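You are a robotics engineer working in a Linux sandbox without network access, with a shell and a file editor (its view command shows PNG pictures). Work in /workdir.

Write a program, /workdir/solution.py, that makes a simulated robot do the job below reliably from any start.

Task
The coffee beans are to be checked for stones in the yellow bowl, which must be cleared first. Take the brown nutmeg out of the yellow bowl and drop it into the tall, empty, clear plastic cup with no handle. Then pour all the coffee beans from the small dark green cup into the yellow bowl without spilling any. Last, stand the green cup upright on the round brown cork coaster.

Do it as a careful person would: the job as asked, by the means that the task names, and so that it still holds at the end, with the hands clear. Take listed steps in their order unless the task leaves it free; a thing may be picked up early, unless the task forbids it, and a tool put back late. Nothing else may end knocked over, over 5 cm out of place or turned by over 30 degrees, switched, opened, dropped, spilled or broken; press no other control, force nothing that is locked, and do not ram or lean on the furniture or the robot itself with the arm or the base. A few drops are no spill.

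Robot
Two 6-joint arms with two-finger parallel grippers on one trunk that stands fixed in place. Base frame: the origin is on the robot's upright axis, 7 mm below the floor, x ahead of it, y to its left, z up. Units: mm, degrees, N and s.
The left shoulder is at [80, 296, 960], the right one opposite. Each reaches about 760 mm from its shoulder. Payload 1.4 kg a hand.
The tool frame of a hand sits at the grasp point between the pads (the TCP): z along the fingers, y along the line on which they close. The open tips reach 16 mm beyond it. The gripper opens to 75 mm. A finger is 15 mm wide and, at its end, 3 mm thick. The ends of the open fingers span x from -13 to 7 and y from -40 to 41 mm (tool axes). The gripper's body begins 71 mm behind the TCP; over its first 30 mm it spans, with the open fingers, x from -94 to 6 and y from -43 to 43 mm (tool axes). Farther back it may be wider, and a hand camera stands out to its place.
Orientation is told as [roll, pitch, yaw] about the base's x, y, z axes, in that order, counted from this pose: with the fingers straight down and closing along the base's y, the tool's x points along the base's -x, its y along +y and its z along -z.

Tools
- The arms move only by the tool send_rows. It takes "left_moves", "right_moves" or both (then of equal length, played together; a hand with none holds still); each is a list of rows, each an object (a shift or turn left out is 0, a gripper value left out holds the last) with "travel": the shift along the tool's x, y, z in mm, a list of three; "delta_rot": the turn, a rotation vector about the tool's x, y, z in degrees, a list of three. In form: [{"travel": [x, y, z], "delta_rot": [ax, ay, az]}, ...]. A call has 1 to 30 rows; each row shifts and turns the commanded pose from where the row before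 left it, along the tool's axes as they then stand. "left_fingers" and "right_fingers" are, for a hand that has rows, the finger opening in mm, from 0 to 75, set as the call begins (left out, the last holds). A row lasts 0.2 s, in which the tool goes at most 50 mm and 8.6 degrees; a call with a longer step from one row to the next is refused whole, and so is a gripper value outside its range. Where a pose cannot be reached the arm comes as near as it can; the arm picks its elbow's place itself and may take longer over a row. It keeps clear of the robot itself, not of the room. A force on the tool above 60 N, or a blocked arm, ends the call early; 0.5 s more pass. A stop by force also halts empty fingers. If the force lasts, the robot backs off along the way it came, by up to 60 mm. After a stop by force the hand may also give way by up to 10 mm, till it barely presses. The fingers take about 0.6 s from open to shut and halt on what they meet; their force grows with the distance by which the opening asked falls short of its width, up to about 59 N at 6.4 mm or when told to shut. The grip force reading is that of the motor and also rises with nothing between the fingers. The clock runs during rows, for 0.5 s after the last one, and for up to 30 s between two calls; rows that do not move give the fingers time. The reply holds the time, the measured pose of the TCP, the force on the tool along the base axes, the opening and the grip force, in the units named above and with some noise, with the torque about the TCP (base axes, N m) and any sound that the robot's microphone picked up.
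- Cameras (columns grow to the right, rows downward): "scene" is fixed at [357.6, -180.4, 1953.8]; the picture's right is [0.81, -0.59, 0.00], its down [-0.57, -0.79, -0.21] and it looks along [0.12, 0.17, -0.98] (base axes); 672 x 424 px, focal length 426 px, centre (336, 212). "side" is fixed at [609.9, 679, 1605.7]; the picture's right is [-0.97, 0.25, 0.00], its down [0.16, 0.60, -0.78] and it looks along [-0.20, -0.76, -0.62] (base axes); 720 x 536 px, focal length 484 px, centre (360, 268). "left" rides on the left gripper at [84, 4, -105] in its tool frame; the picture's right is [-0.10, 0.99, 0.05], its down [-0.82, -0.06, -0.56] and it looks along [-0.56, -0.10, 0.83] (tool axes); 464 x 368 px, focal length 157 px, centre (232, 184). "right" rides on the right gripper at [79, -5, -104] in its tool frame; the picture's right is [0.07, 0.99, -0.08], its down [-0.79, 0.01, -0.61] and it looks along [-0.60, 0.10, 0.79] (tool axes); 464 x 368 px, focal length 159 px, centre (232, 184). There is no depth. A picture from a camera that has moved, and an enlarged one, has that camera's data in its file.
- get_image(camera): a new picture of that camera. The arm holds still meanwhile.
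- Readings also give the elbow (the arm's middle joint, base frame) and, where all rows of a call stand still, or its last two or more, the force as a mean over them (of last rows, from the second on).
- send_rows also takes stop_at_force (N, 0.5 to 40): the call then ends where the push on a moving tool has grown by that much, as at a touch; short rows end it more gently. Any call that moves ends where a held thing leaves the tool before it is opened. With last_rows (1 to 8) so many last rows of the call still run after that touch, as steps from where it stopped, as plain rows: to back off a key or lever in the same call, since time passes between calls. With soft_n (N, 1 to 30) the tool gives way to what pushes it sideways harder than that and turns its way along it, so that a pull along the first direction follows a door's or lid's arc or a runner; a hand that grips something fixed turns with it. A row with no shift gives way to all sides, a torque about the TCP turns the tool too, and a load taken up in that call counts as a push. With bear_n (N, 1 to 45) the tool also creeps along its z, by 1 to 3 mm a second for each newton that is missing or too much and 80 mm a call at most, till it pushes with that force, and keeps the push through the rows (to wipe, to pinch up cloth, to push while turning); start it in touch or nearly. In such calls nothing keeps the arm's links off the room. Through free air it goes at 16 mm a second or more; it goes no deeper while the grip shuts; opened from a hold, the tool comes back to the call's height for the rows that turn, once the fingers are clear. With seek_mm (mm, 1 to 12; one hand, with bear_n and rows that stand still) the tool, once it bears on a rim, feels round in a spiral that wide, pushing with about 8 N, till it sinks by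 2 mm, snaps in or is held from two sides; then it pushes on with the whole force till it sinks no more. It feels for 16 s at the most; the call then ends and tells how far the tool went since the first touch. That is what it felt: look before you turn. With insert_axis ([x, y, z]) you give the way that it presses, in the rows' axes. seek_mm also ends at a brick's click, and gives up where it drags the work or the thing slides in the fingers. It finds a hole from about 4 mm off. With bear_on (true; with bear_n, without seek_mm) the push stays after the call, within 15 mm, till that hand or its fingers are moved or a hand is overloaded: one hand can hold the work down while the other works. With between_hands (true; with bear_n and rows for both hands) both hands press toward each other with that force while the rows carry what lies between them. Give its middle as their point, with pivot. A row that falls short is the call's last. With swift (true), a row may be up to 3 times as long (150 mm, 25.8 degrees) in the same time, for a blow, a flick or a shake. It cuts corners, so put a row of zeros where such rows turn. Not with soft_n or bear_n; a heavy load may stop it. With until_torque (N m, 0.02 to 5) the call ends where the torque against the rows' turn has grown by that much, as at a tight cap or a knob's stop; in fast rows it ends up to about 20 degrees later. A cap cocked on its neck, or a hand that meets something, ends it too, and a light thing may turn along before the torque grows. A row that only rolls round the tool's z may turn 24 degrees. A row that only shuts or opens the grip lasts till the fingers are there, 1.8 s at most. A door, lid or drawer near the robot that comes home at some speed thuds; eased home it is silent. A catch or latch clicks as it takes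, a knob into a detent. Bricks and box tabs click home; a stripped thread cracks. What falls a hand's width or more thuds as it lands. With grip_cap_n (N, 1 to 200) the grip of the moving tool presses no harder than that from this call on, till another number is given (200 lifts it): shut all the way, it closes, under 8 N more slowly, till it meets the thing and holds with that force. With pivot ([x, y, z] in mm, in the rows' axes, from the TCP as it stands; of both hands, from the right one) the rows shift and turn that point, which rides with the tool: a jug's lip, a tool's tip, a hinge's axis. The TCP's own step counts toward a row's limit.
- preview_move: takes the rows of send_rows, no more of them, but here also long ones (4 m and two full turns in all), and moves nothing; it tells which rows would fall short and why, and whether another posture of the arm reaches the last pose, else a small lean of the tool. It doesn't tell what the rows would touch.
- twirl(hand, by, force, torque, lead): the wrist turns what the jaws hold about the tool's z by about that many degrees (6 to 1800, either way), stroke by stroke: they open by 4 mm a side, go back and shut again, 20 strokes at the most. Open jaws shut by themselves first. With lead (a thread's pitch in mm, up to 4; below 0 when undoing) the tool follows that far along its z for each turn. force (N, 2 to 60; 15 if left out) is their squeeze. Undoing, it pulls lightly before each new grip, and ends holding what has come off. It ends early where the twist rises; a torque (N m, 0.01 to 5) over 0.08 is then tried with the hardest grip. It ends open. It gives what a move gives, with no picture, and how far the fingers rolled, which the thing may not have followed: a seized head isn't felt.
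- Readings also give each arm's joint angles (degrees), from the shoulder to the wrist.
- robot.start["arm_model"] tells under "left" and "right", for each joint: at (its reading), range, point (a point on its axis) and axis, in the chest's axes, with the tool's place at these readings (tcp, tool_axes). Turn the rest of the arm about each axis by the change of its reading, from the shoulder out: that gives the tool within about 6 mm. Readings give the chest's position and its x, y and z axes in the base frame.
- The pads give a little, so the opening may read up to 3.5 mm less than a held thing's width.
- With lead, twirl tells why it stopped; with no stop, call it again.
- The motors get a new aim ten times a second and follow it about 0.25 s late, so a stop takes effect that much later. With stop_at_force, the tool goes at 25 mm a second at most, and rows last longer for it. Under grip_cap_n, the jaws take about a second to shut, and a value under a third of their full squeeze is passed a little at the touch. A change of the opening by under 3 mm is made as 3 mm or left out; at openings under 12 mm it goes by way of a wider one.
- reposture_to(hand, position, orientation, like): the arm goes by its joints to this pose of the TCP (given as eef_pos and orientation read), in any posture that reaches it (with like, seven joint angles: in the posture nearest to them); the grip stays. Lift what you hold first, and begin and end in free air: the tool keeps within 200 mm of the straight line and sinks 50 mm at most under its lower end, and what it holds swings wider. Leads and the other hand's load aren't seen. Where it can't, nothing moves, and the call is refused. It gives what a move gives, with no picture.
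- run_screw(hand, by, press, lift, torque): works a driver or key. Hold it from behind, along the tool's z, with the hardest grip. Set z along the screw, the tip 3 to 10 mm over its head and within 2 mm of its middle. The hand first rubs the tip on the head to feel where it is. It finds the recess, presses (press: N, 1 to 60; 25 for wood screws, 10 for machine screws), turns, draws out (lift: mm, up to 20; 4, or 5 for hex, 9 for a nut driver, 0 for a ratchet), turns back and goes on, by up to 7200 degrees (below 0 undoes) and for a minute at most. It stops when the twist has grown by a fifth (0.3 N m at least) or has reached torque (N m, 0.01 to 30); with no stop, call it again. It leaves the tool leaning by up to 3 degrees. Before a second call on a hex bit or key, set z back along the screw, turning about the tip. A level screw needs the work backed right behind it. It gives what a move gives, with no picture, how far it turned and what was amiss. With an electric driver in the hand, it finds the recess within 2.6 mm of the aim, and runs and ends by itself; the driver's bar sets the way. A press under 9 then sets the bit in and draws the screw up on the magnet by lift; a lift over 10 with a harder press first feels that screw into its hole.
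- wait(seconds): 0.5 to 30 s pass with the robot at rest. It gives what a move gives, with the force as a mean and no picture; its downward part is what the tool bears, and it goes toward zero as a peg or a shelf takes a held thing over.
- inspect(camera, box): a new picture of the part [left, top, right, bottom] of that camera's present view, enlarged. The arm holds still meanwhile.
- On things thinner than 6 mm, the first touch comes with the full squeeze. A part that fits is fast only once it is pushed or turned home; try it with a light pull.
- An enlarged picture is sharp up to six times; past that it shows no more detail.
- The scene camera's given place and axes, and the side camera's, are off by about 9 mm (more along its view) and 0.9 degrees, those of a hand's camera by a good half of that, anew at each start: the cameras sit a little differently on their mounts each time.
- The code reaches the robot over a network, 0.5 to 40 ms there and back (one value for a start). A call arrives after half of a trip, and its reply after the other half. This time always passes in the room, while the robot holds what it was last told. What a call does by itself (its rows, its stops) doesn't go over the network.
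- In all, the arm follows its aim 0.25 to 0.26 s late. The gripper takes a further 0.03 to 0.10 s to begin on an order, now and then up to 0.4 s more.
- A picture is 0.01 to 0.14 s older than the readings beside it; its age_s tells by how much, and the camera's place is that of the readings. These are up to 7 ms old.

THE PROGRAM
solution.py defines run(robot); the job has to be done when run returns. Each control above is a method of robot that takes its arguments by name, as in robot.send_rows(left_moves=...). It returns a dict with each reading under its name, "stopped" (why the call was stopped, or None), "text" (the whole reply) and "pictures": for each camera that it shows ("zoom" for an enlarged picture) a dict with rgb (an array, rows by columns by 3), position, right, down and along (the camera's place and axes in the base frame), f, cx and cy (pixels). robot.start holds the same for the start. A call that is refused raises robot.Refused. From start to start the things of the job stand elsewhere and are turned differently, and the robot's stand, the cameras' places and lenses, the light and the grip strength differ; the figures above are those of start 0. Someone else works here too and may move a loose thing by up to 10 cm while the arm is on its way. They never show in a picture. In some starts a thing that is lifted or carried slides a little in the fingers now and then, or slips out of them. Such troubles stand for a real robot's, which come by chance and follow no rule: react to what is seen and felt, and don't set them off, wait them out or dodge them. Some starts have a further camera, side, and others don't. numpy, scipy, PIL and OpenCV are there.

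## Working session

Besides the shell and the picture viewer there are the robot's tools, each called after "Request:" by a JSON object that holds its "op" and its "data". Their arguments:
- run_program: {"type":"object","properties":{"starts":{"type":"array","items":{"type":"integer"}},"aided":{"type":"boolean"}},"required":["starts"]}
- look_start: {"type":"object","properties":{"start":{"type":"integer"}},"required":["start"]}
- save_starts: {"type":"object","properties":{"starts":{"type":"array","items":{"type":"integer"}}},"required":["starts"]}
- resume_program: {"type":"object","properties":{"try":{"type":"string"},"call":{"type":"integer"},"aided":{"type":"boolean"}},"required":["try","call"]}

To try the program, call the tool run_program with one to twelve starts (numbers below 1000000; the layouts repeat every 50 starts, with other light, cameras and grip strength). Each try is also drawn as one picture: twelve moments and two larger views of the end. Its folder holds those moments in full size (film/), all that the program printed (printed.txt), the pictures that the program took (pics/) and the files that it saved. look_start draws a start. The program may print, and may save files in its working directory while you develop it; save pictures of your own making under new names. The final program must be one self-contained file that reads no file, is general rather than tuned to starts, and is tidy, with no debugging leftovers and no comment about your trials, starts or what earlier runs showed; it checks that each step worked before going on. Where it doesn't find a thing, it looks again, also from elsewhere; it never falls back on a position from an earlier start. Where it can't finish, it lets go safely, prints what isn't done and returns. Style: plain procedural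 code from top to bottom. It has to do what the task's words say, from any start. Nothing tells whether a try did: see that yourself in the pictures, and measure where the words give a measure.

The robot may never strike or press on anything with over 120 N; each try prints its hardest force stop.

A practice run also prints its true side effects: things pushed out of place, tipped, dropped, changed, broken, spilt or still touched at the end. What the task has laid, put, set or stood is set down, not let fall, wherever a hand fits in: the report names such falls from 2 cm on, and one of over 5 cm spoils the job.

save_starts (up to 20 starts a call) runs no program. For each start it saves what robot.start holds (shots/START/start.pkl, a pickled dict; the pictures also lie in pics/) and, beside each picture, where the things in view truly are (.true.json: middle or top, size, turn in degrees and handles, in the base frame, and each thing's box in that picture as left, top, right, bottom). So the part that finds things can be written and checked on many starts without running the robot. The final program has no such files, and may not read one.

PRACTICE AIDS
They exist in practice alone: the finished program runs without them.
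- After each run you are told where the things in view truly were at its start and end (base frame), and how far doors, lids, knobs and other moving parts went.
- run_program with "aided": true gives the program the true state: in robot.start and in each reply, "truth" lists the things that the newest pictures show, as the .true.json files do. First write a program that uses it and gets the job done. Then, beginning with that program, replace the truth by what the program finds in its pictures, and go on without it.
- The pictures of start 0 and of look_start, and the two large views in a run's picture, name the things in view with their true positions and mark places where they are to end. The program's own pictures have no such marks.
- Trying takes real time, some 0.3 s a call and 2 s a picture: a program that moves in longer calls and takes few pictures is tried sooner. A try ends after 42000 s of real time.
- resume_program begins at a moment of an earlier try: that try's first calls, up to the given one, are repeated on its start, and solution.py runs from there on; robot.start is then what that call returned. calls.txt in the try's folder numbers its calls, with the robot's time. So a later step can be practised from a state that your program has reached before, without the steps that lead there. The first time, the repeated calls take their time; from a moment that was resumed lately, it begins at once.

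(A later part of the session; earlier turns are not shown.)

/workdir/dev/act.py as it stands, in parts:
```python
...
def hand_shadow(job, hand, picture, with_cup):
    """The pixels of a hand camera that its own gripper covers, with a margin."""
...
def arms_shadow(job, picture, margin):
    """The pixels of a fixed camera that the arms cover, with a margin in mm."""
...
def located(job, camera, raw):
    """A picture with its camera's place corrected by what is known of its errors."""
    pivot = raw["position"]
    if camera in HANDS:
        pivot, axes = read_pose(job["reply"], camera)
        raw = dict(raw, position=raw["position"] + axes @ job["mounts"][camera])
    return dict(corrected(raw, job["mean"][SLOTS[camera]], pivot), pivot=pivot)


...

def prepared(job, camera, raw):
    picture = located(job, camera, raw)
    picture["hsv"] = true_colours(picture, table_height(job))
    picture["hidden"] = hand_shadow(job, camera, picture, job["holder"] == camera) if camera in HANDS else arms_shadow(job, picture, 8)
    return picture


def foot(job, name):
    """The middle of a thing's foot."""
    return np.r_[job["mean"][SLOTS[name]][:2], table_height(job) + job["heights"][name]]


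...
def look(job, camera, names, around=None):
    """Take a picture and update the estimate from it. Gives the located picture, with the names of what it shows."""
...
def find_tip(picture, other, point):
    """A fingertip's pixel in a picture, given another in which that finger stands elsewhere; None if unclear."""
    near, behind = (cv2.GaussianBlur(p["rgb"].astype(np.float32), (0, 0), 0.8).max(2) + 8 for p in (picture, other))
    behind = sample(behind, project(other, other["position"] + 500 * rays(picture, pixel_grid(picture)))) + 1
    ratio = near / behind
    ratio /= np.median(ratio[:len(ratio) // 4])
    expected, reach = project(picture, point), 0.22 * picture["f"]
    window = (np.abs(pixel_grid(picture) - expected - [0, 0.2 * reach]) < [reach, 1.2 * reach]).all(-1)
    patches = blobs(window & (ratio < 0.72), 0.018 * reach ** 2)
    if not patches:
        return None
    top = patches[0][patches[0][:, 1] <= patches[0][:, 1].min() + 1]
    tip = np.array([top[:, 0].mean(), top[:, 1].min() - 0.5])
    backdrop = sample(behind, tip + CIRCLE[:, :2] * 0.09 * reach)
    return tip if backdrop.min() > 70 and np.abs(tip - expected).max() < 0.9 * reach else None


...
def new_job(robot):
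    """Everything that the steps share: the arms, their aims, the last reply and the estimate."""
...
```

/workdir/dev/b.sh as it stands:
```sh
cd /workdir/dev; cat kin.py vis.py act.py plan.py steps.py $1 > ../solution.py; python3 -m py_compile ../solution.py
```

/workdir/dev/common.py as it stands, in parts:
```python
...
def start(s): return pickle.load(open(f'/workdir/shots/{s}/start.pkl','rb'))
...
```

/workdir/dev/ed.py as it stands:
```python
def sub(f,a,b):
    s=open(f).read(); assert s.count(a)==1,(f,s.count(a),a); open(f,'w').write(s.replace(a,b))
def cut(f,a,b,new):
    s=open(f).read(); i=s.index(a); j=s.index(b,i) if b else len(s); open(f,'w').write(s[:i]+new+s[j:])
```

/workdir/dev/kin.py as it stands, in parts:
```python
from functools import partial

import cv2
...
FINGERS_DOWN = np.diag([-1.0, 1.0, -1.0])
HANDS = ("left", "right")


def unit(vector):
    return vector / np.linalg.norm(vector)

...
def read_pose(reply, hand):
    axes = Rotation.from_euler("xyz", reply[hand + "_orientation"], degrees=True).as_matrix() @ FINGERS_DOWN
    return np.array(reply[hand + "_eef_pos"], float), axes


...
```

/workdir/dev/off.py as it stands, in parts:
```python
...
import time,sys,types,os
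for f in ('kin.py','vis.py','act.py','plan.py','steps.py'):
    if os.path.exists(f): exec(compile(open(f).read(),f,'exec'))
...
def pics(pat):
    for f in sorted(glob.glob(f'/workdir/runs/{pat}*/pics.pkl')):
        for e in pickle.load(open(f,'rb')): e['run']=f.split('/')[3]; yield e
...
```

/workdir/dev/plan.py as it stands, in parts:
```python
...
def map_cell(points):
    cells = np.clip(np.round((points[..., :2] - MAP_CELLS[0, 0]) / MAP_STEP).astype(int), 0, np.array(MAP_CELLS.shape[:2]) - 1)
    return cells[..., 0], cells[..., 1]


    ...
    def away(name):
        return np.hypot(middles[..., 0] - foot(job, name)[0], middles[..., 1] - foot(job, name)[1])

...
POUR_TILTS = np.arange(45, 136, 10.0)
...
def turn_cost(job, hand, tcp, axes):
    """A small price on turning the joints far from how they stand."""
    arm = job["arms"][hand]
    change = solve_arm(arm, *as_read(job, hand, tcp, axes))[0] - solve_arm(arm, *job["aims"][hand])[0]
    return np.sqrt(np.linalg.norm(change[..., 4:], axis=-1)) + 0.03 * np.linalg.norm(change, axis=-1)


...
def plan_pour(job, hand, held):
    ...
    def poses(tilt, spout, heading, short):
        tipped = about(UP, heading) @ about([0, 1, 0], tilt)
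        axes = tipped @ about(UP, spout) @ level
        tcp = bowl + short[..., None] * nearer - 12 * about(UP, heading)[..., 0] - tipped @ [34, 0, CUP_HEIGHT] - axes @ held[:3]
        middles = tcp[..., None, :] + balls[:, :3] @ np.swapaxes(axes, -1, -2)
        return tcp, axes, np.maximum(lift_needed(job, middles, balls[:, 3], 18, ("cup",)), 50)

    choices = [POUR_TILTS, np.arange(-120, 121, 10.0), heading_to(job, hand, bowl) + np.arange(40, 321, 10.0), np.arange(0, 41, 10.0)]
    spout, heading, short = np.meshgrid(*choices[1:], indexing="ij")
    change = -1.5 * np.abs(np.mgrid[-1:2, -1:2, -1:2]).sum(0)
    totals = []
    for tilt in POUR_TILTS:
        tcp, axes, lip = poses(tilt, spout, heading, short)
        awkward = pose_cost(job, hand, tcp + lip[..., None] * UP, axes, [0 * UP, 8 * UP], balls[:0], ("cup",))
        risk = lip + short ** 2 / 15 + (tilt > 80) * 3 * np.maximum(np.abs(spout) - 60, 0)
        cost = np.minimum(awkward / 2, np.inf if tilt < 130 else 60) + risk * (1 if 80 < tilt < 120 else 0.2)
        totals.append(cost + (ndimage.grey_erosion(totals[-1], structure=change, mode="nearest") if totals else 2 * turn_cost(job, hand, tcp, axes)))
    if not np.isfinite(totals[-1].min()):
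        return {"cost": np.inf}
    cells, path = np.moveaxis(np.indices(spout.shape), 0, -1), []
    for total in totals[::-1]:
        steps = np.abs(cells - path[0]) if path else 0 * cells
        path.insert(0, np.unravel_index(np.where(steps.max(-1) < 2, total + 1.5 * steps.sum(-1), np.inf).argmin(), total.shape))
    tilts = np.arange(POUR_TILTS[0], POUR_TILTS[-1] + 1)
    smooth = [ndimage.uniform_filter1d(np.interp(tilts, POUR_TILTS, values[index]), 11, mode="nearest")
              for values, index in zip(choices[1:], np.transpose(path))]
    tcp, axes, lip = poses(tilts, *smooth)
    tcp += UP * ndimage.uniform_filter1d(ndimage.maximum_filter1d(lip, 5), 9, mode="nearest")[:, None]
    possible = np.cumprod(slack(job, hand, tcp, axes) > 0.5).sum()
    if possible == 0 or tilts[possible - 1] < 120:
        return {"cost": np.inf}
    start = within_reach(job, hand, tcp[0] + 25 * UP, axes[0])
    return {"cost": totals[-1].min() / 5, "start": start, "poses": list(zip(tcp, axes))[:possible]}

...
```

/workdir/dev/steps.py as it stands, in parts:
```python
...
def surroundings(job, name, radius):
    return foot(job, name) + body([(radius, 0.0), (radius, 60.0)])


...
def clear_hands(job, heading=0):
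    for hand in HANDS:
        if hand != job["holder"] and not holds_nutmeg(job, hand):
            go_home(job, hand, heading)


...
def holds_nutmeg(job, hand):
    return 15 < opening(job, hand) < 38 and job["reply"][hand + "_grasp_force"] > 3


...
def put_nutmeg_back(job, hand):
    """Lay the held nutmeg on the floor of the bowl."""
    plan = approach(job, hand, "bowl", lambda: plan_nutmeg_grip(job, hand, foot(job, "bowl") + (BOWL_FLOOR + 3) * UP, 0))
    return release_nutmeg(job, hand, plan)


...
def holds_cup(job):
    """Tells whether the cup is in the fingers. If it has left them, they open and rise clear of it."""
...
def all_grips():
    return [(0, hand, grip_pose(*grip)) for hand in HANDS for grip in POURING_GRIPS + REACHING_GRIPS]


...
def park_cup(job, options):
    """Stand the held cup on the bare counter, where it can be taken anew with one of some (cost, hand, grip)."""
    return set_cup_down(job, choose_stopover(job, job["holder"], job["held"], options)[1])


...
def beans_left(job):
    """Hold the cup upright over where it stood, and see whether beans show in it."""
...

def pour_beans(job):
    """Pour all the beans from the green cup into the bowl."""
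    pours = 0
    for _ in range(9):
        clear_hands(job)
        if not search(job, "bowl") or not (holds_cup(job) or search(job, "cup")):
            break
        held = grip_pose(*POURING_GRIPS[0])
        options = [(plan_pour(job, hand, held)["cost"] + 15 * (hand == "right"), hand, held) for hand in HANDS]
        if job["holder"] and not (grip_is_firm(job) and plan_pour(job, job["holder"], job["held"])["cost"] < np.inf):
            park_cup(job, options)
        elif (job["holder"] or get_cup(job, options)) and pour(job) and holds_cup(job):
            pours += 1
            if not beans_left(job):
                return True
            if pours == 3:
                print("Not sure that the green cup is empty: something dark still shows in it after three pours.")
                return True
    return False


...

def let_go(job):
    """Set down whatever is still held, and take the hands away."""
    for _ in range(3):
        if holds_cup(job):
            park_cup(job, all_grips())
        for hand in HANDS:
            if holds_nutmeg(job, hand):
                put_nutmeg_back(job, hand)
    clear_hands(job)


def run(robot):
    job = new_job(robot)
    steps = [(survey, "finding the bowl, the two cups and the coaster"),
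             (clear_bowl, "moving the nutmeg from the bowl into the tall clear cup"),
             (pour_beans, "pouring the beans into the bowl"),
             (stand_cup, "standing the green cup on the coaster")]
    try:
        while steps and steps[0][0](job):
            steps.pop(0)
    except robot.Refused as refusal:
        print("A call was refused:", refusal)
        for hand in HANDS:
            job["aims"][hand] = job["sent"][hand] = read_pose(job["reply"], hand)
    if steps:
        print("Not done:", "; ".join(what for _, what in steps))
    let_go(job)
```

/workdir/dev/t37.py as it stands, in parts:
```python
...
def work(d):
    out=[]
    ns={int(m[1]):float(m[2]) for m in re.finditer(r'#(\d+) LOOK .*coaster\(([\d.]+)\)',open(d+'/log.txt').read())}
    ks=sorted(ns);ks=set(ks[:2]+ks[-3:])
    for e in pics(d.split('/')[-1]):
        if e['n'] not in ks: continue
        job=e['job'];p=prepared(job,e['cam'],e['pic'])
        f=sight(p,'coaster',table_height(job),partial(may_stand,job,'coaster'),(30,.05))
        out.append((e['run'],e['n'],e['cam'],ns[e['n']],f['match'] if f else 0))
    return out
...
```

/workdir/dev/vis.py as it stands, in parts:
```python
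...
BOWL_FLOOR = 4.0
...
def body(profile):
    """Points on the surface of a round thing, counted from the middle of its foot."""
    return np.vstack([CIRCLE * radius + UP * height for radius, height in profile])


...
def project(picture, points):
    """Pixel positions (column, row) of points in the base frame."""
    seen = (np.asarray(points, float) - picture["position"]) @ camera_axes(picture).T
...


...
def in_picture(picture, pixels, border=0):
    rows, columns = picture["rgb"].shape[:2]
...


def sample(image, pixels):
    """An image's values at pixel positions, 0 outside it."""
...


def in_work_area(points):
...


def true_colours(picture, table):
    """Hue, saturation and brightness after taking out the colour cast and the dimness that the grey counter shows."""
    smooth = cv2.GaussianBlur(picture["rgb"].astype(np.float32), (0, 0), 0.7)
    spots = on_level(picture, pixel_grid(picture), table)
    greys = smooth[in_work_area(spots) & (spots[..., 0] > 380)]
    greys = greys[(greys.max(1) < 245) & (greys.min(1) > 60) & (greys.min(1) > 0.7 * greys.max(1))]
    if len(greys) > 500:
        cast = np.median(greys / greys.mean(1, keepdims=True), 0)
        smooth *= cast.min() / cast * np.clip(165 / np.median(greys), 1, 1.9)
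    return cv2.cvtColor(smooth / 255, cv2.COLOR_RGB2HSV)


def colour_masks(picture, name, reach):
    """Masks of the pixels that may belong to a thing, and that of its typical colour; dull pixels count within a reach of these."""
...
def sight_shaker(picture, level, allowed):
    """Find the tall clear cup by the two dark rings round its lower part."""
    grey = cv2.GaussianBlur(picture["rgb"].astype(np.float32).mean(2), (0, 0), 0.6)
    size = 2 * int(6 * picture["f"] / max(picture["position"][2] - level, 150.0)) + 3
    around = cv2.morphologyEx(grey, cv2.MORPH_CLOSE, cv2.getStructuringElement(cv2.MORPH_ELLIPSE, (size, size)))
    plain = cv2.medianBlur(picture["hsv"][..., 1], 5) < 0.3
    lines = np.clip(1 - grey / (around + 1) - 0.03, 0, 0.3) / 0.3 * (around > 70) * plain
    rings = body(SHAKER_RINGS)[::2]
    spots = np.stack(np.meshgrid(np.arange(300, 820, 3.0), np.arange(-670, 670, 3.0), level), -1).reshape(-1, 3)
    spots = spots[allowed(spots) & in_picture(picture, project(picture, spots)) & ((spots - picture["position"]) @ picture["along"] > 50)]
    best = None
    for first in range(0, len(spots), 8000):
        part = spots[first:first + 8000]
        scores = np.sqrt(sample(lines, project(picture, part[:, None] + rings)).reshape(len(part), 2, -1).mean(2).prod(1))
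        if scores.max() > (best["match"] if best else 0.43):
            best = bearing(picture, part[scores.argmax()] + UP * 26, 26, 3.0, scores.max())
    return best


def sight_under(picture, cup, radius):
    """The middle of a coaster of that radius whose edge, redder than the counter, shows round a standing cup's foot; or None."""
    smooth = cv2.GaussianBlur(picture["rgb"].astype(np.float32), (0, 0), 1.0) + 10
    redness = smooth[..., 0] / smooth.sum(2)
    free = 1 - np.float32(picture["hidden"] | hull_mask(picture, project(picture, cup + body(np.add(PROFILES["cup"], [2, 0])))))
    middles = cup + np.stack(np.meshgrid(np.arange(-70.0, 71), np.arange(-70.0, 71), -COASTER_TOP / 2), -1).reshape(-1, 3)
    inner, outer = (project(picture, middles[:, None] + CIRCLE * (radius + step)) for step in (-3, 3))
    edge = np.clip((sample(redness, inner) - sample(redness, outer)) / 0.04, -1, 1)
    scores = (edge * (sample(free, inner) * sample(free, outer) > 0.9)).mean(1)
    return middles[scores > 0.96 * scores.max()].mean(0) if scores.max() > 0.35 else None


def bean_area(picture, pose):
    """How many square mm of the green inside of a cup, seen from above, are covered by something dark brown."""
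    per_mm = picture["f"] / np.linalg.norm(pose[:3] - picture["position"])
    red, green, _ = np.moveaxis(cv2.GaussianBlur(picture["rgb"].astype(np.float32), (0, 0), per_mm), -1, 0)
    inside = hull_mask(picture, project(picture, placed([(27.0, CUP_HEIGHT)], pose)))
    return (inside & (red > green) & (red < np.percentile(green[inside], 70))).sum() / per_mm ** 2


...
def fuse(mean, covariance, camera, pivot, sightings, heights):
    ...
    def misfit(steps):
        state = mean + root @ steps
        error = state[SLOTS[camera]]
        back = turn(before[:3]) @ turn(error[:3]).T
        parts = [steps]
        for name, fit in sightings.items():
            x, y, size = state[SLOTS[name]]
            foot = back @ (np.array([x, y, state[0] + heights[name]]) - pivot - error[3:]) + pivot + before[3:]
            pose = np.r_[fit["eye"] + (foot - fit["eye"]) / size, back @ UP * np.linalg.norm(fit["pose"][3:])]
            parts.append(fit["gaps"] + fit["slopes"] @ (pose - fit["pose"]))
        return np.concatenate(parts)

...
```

```bash
cd /workdir/dev && python3 - <<'E'
from ed import *
sub('steps.py','''def pour_beans(job):''','''def bowl_is_bare(job):
    """Tells whether the bowl's floor is in view from above and shows no beans."""
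    picture = look(job, "scene", ["bowl"], surroundings(job, "bowl", 110))
    (yellow,), _ = colour_masks(picture, "bowl", 0)
    floor = foot(job, "bowl") + body([(radius, BOWL_FLOOR) for radius in (8, 16, 24, 32)])
    return sample(yellow.astype(np.float32), project(picture, floor)).mean() > 0.9


def pour_beans(job):''')
sub('steps.py','''            if not beans_left(job):''','''            if not beans_left(job) and not bowl_is_bare(job):''')
sub('steps.py','''print("Not sure that the green cup is empty: something dark still shows in it after three pours.")''','''print("Not confirmed after three pours: that the green cup is empty and the beans are in the bowl.")''')
cut('steps.py','def let_go(job):',None,'''def let_go(job):
    """Set down whatever is still held, and take the hands away. Tells whether they are empty."""
    for _ in range(3):
        if holds_cup(job):
            park_cup(job, all_grips())
        for hand in HANDS:
            if holds_nutmeg(job, hand):
                put_nutmeg_back(job, hand)
    clear_hands(job)
    return not holds_cup(job) and not any(holds_nutmeg(job, hand) for hand in HANDS)


def carried_out(job, step):
    """Tells whether a step worked; a refused call or a failed reckoning ends it where the arms stand."""
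    try:
        return step(job)
    except (job["robot"].Refused, ValueError) as trouble:
        print("Broken off:", trouble)
        for hand in HANDS:
            job["aims"][hand] = job["sent"][hand] = read_pose(job["reply"], hand)
        return False


def run(robot):
    job = new_job(robot)
    steps = [(survey, "finding the bowl, the two cups and the coaster"),
             (clear_bowl, "moving the nutmeg from the bowl into the tall clear cup"),
             (pour_beans, "pouring the beans into the bowl"),
             (stand_cup, "standing the green cup on the coaster")]
    while steps and carried_out(job, steps[0][0]):
        steps.pop(0)
    undone = [what for _, what in steps]
    if not carried_out(job, let_go):
        undone.append("setting down what is held and taking the hands away")
    if undone:
        print("Not done:", "; ".join(undone))
''')
sub('vis.py','''            foot = back @ (np.array([x, y, state[0] + heights[name]]) - pivot - error[3:]) + pivot + before[3:]
            pose = np.r_[fit["eye"] + (foot - fit["eye"])''','''            place = back @ (np.array([x, y, state[0] + heights[name]]) - pivot - error[3:]) + pivot + before[3:]
            pose = np.r_[fit["eye"] + (place - fit["eye"])''')
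sub('kin.py','''from functools import partial
''','''"""Move the nutmeg from the yellow bowl into the tall clear cup, pour the beans into the bowl, stand the green cup on the coaster.

In the code, "shaker" is the tall clear cup and "cup" the green one. Units are mm and degrees, in the base frame.
A pose is the TCP's place and a matrix whose columns are the tool's axes. The motors' readings differ from the true
poses, so one running estimate holds the things' places together with the errors of the hands and cameras, and every
picture refines it. The dict "job" carries that estimate and the arms' state from step to step; see run() at the end.
"""
from functools import partial
''')
sub('kin.py','''HANDS = ("left", "right")

''','''HANDS = ("left", "right")


# ---------------------------------------------------------------- geometry and the arms
''')
E
awk 'length>130{print FILENAME":"FNR": "$0}' kin.py vis.py act.py plan.py steps.py; sed -n 14,24p kin.py
cat > t41.py <<'E'
exec(open('off.py').read())
import re
A=[];B=[]
for d in sorted(glob.glob('../runs/03[2346]*')):
    s=open(d+'/log.txt').read();i=s.index('== beans_left');n1=int(re.findall(r'#(\d+) ',s[:i])[-1]);i=s.index('== clear_bowl');n0=int(re.findall(r'#(\d+) ',s[:i])[-1]);a=[];b=[]
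    for e in pics(d.split('/')[-1]):
        if e['cam']=='scene' and (e['n']>n1 and not a or n0<e['n']<n0+4 and not b):
            job=e['job'];p=prepared(job,'scene',e['pic']);(y,),_=colour_masks(p,'bowl',0);px=project(p,foot(job,'bowl')+body([(r,4) for r in(8,16,24,32)]))
            if in_picture(p,px).all(): (a if e['n']>n1 else b).append(sample(y.astype(np.float32),px).mean())
    A+=a;B+=b
print(np.sort(A)*100,np.sort(B)*100)
E
python3 t41.py
```

```text
vis.py:82:     """Masks of the pixels that may belong to a thing, and that of its typical colour; dull pixels count within a reach of these."""
vis.py:171:     common = np.c_[slopes * [0.7, 0.7, 0.7, 0.02 * loose, 0.02 * loose, 0.02 * loose], slopes[:, :3] @ way * depth * 0.012 * loose]
vis.py:248:     smooth = cv2.GaussianBlur(picture["rgb"].astype(np.float32), (0, 0), picture["f"] / np.linalg.norm(spot - picture["position"]))
vis.py:267:     spots = spots[allowed(spots) & in_picture(picture, project(picture, spots)) & ((spots - picture["position"]) @ picture["along"] > 50)]
act.py:60:     """The aim that brings the tool to a reading: ahead of it by what friction holds back, above it by what the load pulls down."""
act.py:122:     finger = np.array([[9, -2, 18], [9, 5, 18], [-8, -2, 18], [-8, 5, 18], [9, -2, -58], [9, 32, -45], [-95, -2, -48], [-95, 32, -48]])
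act.py:170:     picture["hidden"] = hand_shadow(job, camera, picture, job["holder"] == camera) if camera in HANDS else arms_shadow(job, picture, 8)
act.py:262:     """The fingertips that the hand camera can make out, shut and open: for each the picture, its place, the tool axes and its pixel."""
act.py:288:     return {"robot": robot, "reply": robot.start, "fixed": [camera for camera in ("scene", "side") if camera in robot.start["pictures"]],
plan.py:51:     """By how much sets of balls must rise to keep half the margin from the counter, and all of it from things that may stray so far."""
plan.py:73:     """How awkward tool poses are, each with some shifts: by nearness to the arm's limits and to things. Infinite if impossible."""
plan.py:87:     """Note how far each cell is from the counter's front edge and, for some heights, from anything else that may stand that high."""
plan.py:169:     effort = np.maximum(np.linalg.norm(np.diff(tcp[0], axis=0), axis=1) / 26, np.linalg.norm(np.diff(angles[0], axis=0), axis=1) / 7)
plan.py:280:     choices = [POUR_TILTS, np.arange(-120, 121, 10.0), heading_to(job, hand, bowl) + np.arange(40, 321, 10.0), np.arange(0, 41, 10.0)]
plan.py:289:         totals.append(cost + (ndimage.grey_erosion(totals[-1], structure=change, mode="nearest") if totals else 2 * turn_cost(job, hand, tcp, axes)))
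plan.py:311:     free = (job["counter"][map_cell(spots)] > 75) & in_work_area(spots) & (np.linalg.norm(spots - foot(job, "bowl"), axis=1) < 420)
steps.py:121:     """Look at a thing once more, and tell how far it or a neighbour lies from where it was thought to be, as the hand reads it."""
steps.py:145:     sighting = look(job, "scene", ["nutmeg", "bowl"], surroundings(job, "bowl", 110))["shows"].get("nutmeg") or finder(job, "nutmeg")
from scipy.spatial.transform import Rotation

UP = np.array([0.0, 0.0, 1.0])
FINGERS_DOWN = np.diag([-1.0, 1.0, -1.0])
HANDS = ("left", "right")


# ---------------------------------------------------------------- geometry and the arms

def unit(vector):
    return vector / np.linalg.norm(vector)
[ 3.1  3.4  3.9  3.9  5.1  5.2  5.6  5.9  6.4  6.9  8.2  8.9  9.1  9.8 10.  10.7 10.9 12.4 14.8 16.9 19.1 19.5 22.5 25.  25.5] [46.8 48.9 65.5 66.6 66.8 69.2 71.  75.7 77.5 78.3 78.9 78.9 80.  80.9 81.2 85.1 86.4 87.6 88.1 88.4 88.6 89.4 89.6 89.6 89.7 89.9 90.2 90.5 90.7 90.7 90.8 92.  92.6 92.6 92.7 94.1 94.3 95.6 95.8 96.  96.2 96.3 96.3
 96.9 97.2 97.3 97.8 98.2]
```

```bash
cd /workdir/dev && python3 - <<'E'
from ed import *
sub('steps.py','''    (yellow,), _ = colour_masks(picture, "bowl", 0)
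''','''    bright = (picture["hsv"][..., 2] > 0.45) & ~picture["hidden"]
''')
sub('steps.py','sample(yellow.astype','sample(bright.astype')
sub('vis.py','''"""Masks of the pixels that may belong to a thing, and that of its typical colour; dull pixels count within a reach of these."""''','''"""Masks of what may belong to a thing, and one of its typical colour; dull pixels count within a reach of that."""''')
sub('vis.py','''    common = np.c_[slopes * [0.7, 0.7, 0.7, 0.02 * loose, 0.02 * loose, 0.02 * loose], slopes''','''    common = np.c_[slopes * np.repeat([0.7, 0.02 * loose], 3), slopes''')
sub('vis.py','''    smooth = cv2.GaussianBlur(picture["rgb"].astype(np.float32), (0, 0), picture["f"] / np.linalg.norm(spot - picture["position"]))
''','''    smooth = blurred(picture, picture["f"] / np.linalg.norm(spot - picture["position"]))
''')
sub('vis.py','''def true_colours(picture, table):''','''def blurred(picture, pixels):
    return cv2.GaussianBlur(picture["rgb"].astype(np.float32), (0, 0), pixels)


def true_colours(picture, table):''')
sub('vis.py','cv2.GaussianBlur(picture["rgb"].astype(np.float32), (0, 0), 0.7)','blurred(picture, 0.7)')
sub('vis.py','cv2.GaussianBlur(picture["rgb"].astype(np.float32), (0, 0), 1.0)','blurred(picture, 1.0)')
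sub('vis.py','cv2.GaussianBlur(picture["rgb"].astype(np.float32), (0, 0), per_mm)','blurred(picture, per_mm)')
sub('vis.py','cv2.GaussianBlur(picture["rgb"].astype(np.float32).mean(2), (0, 0), 0.6)','blurred(picture, 0.6).mean(2)')
sub('act.py','(cv2.GaussianBlur(p["rgb"].astype(np.float32), (0, 0), 0.8).max(2) + 8 for p in (picture, other))','(blurred(view, 0.8).max(2) + 8 for view in (picture, other))')
sub('vis.py','''    spots = spots[allowed(spots) & in_picture(picture, project(picture, spots)) & ((spots - picture["position"]) @ picture["along"] > 50)]''','''    in_front = (spots - picture["position"]) @ picture["along"] > 50
    spots = spots[allowed(spots) & in_picture(picture, project(picture, spots)) & in_front]''')
sub('act.py','''"""The aim that brings the tool to a reading: ahead of it by what friction holds back, above it by what the load pulls down."""''','''"""The aim that brings the tool to a reading: ahead of it by what friction holds back, above it by the arm's sag."""''')
sub('act.py','''[-8, 5, 18], [9, -2, -58]''','''[-8, 5, 18],
                       [9, -2, -58]''')
sub('act.py','''    picture["hidden"] = hand_shadow(job, camera, picture, job["holder"] == camera) if camera in HANDS else arms_shadow(job, picture, 8)
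    return picture''','''    if camera in HANDS:
        return dict(picture, hidden=hand_shadow(job, camera, picture, job["holder"] == camera))
    return dict(picture, hidden=arms_shadow(job, picture, 8))''')
sub('act.py','''def prepared(job, camera, raw):
''','''def prepared(job, camera, raw):
    """A located picture with its true colours and a mask of what the robot itself hides."""
''')
sub('act.py','''"""The fingertips that the hand camera can make out, shut and open: for each the picture, its place, the tool axes and its pixel."""''','''"""The fingertips that the hand camera can make out, shut and open: for each the picture, place, tool axes and pixel."""''')
sub('act.py','''    return {"robot": robot, "reply": robot.start, "fixed": [camera for camera in ("scene", "side") if camera in robot.start["pictures"]],''','''    fixed = [camera for camera in ("scene", "side") if camera in robot.start["pictures"]]
    return {"robot": robot, "reply": robot.start, "fixed": fixed,''')
sub('plan.py','''"""By how much sets of balls must rise to keep half the margin from the counter, and all of it from things that may stray so far."""''','''"""How far sets of balls must rise to keep half the margin from the counter, and all of it from things that may stray."""''')
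sub('plan.py','''"""How awkward tool poses are, each with some shifts: by nearness to the arm's limits and to things. Infinite if impossible."""''','''"""How near tool poses, each with some shifts, come to the arm's limits and to things. Infinite if impossible."""''')
sub('plan.py','''"""Note how far each cell is from the counter's front edge and, for some heights, from anything else that may stand that high."""''','''"""Note how far each cell is from the counter's front edge and, for some heights, from whatever may stand that high."""''')
sub('plan.py','''    effort = np.maximum(np.linalg.norm(np.diff(tcp[0], axis=0), axis=1) / 26, np.linalg.norm(np.diff(angles[0], axis=0), axis=1) / 7)
    effort = np.r_[0, np.cumsum(effort + 1e-6)]''','''    gone, turned = (np.linalg.norm(np.diff(values[0], axis=0), axis=1) for values in (tcp, angles))
    effort = np.r_[0, np.cumsum(np.maximum(gone / 26, turned / 7) + 1e-6)]''')
sub('plan.py','''    choices = [POUR_TILTS, np.arange(-120, 121, 10.0),''','''    # For each tilt, choose the side of the rim that pours, the way it faces, and how far short of the bowl's middle it is.
    choices = [np.arange(-120, 121, 10.0),''')
sub('plan.py','np.meshgrid(*choices[1:], ','np.meshgrid(*choices, ')
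sub('plan.py','zip(choices[1:], np.t','zip(choices, np.t')
sub('plan.py','''        totals.append(cost + (ndimage.grey_erosion(totals[-1], structure=change, mode="nearest") if totals else 2 * turn_cost(job, hand, tcp, axes)))''','''        if totals:
            totals.append(cost + ndimage.grey_erosion(totals[-1], structure=change, mode="nearest"))
        else:
            totals.append(cost + 2 * turn_cost(job, hand, tcp, axes))''')
sub('plan.py','''    free = (job["counter"][map_cell(spots)] > 75) & in_work_area(spots) & (np.linalg.norm(spots - foot(job, "bowl"), axis=1) < 420)''','''    free = (job["counter"][map_cell(spots)] > 75) & in_work_area(spots)
    free &= np.linalg.norm(spots - foot(job, "bowl"), axis=1) < 420''')
sub('steps.py','''"""Look at a thing once more, and tell how far it or a neighbour lies from where it was thought to be, as the hand reads it."""''','''"""Look at a thing once more, and tell how far it or a neighbour lies from where the hand expected it."""''')
sub('steps.py','''    sighting = look(job, "scene", ["nutmeg", "bowl"], surroundings(job, "bowl", 110))["shows"].get("nutmeg") or finder(job, "nutmeg")''','''    picture = look(job, "scene", ["nutmeg", "bowl"], surroundings(job, "bowl", 110))
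    sighting = picture["shows"].get("nutmeg") or finder(job, "nutmeg")''')
E
sed -i "s/(y,),_=colour_masks(p,'bowl',0)/y=(p['hsv'][...,2]>.45)\&~p['hidden']/" t41.py; python3 t41.py; awk 'length>130{print FILENAME":"FNR": "$0}' kin.py vis.py act.py plan.py steps.py; sh b.sh harness.py
```

```text
[ 0.   0.   0.   0.   0.3  0.7  1.4  2.3  2.4  2.6  2.6  2.6  3.1  3.3  3.8  3.9  4.6  4.9  5.   5.3  6.3  6.3  6.6  9.7 18.6] [100. 100. 100. 100. 100. 100. 100. 100. 100. 100. 100. 100. 100. 100. 100. 100. 100. 100. 100. 100. 100. 100. 100. 100. 100. 100. 100. 100. 100. 100. 100. 100. 100. 100. 100. 100. 100. 100. 100. 100. 100. 100. 100.
 100. 100. 100. 100. 100.]
```

```bash
cd /workdir/dev && cat > inject2.py <<'E'

def pour(job):
    job["robot"].send_rows(left_moves=[{"travel": [0, 0, 500]}])
E
sh b.sh "harness.py inject2.py"
```

```text
(no output)
```

Request:
{"op": "run_program", "data": {"starts": [3046], "aided": true}}

```text
start 3046: the program ran to its end; ended at 82 s after 74 calls; force stops 0; side effects: none; picture: runs/037_start3046/film.png
truly, at the start (base frame, mm): nutmeg middle [575.0, -128.0, 894.0], turned -89.0 degrees; shaker cup middle [460.0, -337.0, 955.0], turned 113.0 degrees; coffee bean cup middle [591.0, 95.0, 913.0], turned 87.0 degrees; yellow bowl middle [575.0, -128.0, 911.0], turned -89.0 degrees; coaster middle [467.0, 295.0, 883.0], turned -63.0 degrees; coffee tin middle [566.0, 442.0, 925.0], turned -72.0 degrees; glass middle [461.0, -332.0, 628.0], turned 112.0 degrees; plate middle [549.0, 342.0, 667.0], turned -48.0 degrees; plate middle [548.0, 342.0, 662.0], turned 41.0 degrees; plate middle [548.0, 341.0, 656.0], turned -123.0 degrees; plate middle [548.0, 342.0, 650.0], turned -24.0 degrees;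 plate middle [548.0, 342.0, 644.0], turned 128.0 degrees; glass middle [519.0, -221.0, 628.0], turned 100.0 degrees; plate middle [548.0, 342.0, 639.0], turned -100.0 degrees; plate middle [548.0, 342.0, 633.0], turned 10.0 degrees; plate middle [548.0, 342.0, 627.0], turned -145.0 degrees
truly, at the end (base frame, mm): nutmeg middle [463.0, -338.0, 894.0], turned -104.0 degrees; shaker cup middle [460.0, -337.0, 955.0], turned 113.0 degrees; coffee bean cup middle [511.0, 131.0, 913.0], turned 92.0 degrees; yellow bowl middle [575.0, -128.0, 911.0], turned -89.0 degrees; coaster middle [467.0, 295.0, 883.0], turned -63.0 degrees; coffee tin middle [566.0, 442.0, 925.0], turned -72.0 degrees; microwave door middle [331.0, -688.0, 1106.0], turned to 0.0 degrees (shut 0.0, open 100.0)
truly, parts that move: microwave door turns from 0 (shut) to 100 (open) degrees: 0 at the start, 0 to 0 on the way, 0 at the end; milk frother switch slides from 0 (shut) to 16 (open) mm: 0 at the start, 0 to 0 on the way, 0 at the end
Broken off: row 1 steps farther than a row can; nothing moved
Not done: pouring the beans into the bowl; standing the green cup on the coaster
```

```bash
cd /workdir/dev && sh b.sh && grep -n "harness\|_log\|open(\|pickle\|truth\|import " ../solution.py; grep -n "print(" ../solution.py; grep -n "#" ../solution.py | grep -v "# ----" | cut -c1-200; md5sum ../solution.py; python3 -c "
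import random
r=random.Random(7);L=r.sample(range(50),36);print([r.randrange(200,19999)*50+l for l in L])"
```

```text
8:from functools import partial
10:import cv2
11:import numpy as np
12:from scipy import ndimage
13:from scipy.optimize import least_squares
14:from scipy.spatial.transform import Rotation
1548:                print("Not confirmed after three pours: that the green cup is empty and the beans are in the bowl.")
1606:        print("Broken off:", trouble)
1624:        print("Not done:", "; ".join(undone))
220:        redness = tan * strength * (1 - hue / 60)  # in warm light the counter is tan too, but less red
292:    # Shade and blur shift a whole outline at once, so its points do not count as independent.
329:            continue  # a tan patch with no counter round it belongs to the floor or the furniture
481:FRICTION = np.array([0.22, 0.0, 0.4, 0.37, 0.33, 0.27])  # degrees by which each joint trails its aim
482:FRICTION_BY_REACH = np.array([0, 1.7, 0, 0, 0, 0])  # this and the sags: degrees for each metre of lever
486:FINGER_TIP = np.array([7.0, 1.0, 16.0])  # a shut finger's corner nearest the hand camera, in tool axes
578:        miss -= stretched * (miss @ outward) * outward  # a stretched arm answers a small step outward with a jump in height
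776:STRAY = 100  # how far a loose thing may be moved while the arm is on its way
881:    # The counter's front edge is the straight line that best parts bare counter from what is nearer the robot.
954:POURING_GRIPS = [(-44, 49, 4), (-36, 49, 4)]  # lean, height of the TCP above the cup's foot, and how far it is short of its axis
957:NUTMEG_DEPTH = 8.0  # how far beyond the TCP the held nutmeg's middle lies
1019:    give = 8 * UP * (held is job["held"])  # a cup that has crept up in the fingers must still be set down
1051:    # For each tilt, choose the side of the rim that pours, the way it faces, and how far short of the bowl's middle it is.
1200:        if looks == 4:  # the thing was seen each time, so the plans that take turns are equally good
1310:        # The cup's frosted wall can hide the nutmeg: let go at its mouth and seen nowhere else, it is inside.
1453:        if 26 < cup_clearance(job, level) < 45:  # held up on the way down: the cup hangs lower than it was seen to
e6e0216170f544addc30f57d9d66e776  ../solution.py
[922020, 228159, 484475, 696741, 246303, 895854, 202984, 945356, 515423, 927937, 306145, 178832, 962863, 945852, 317805, 620127, 169626, 907444, 112865, 934686, 107667, 347440, 823301, 881183, 710568, 524689, 772807, 969399, 752472, 602447, 501143, 417021, 304512, 409919, 144146, 951100]
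```

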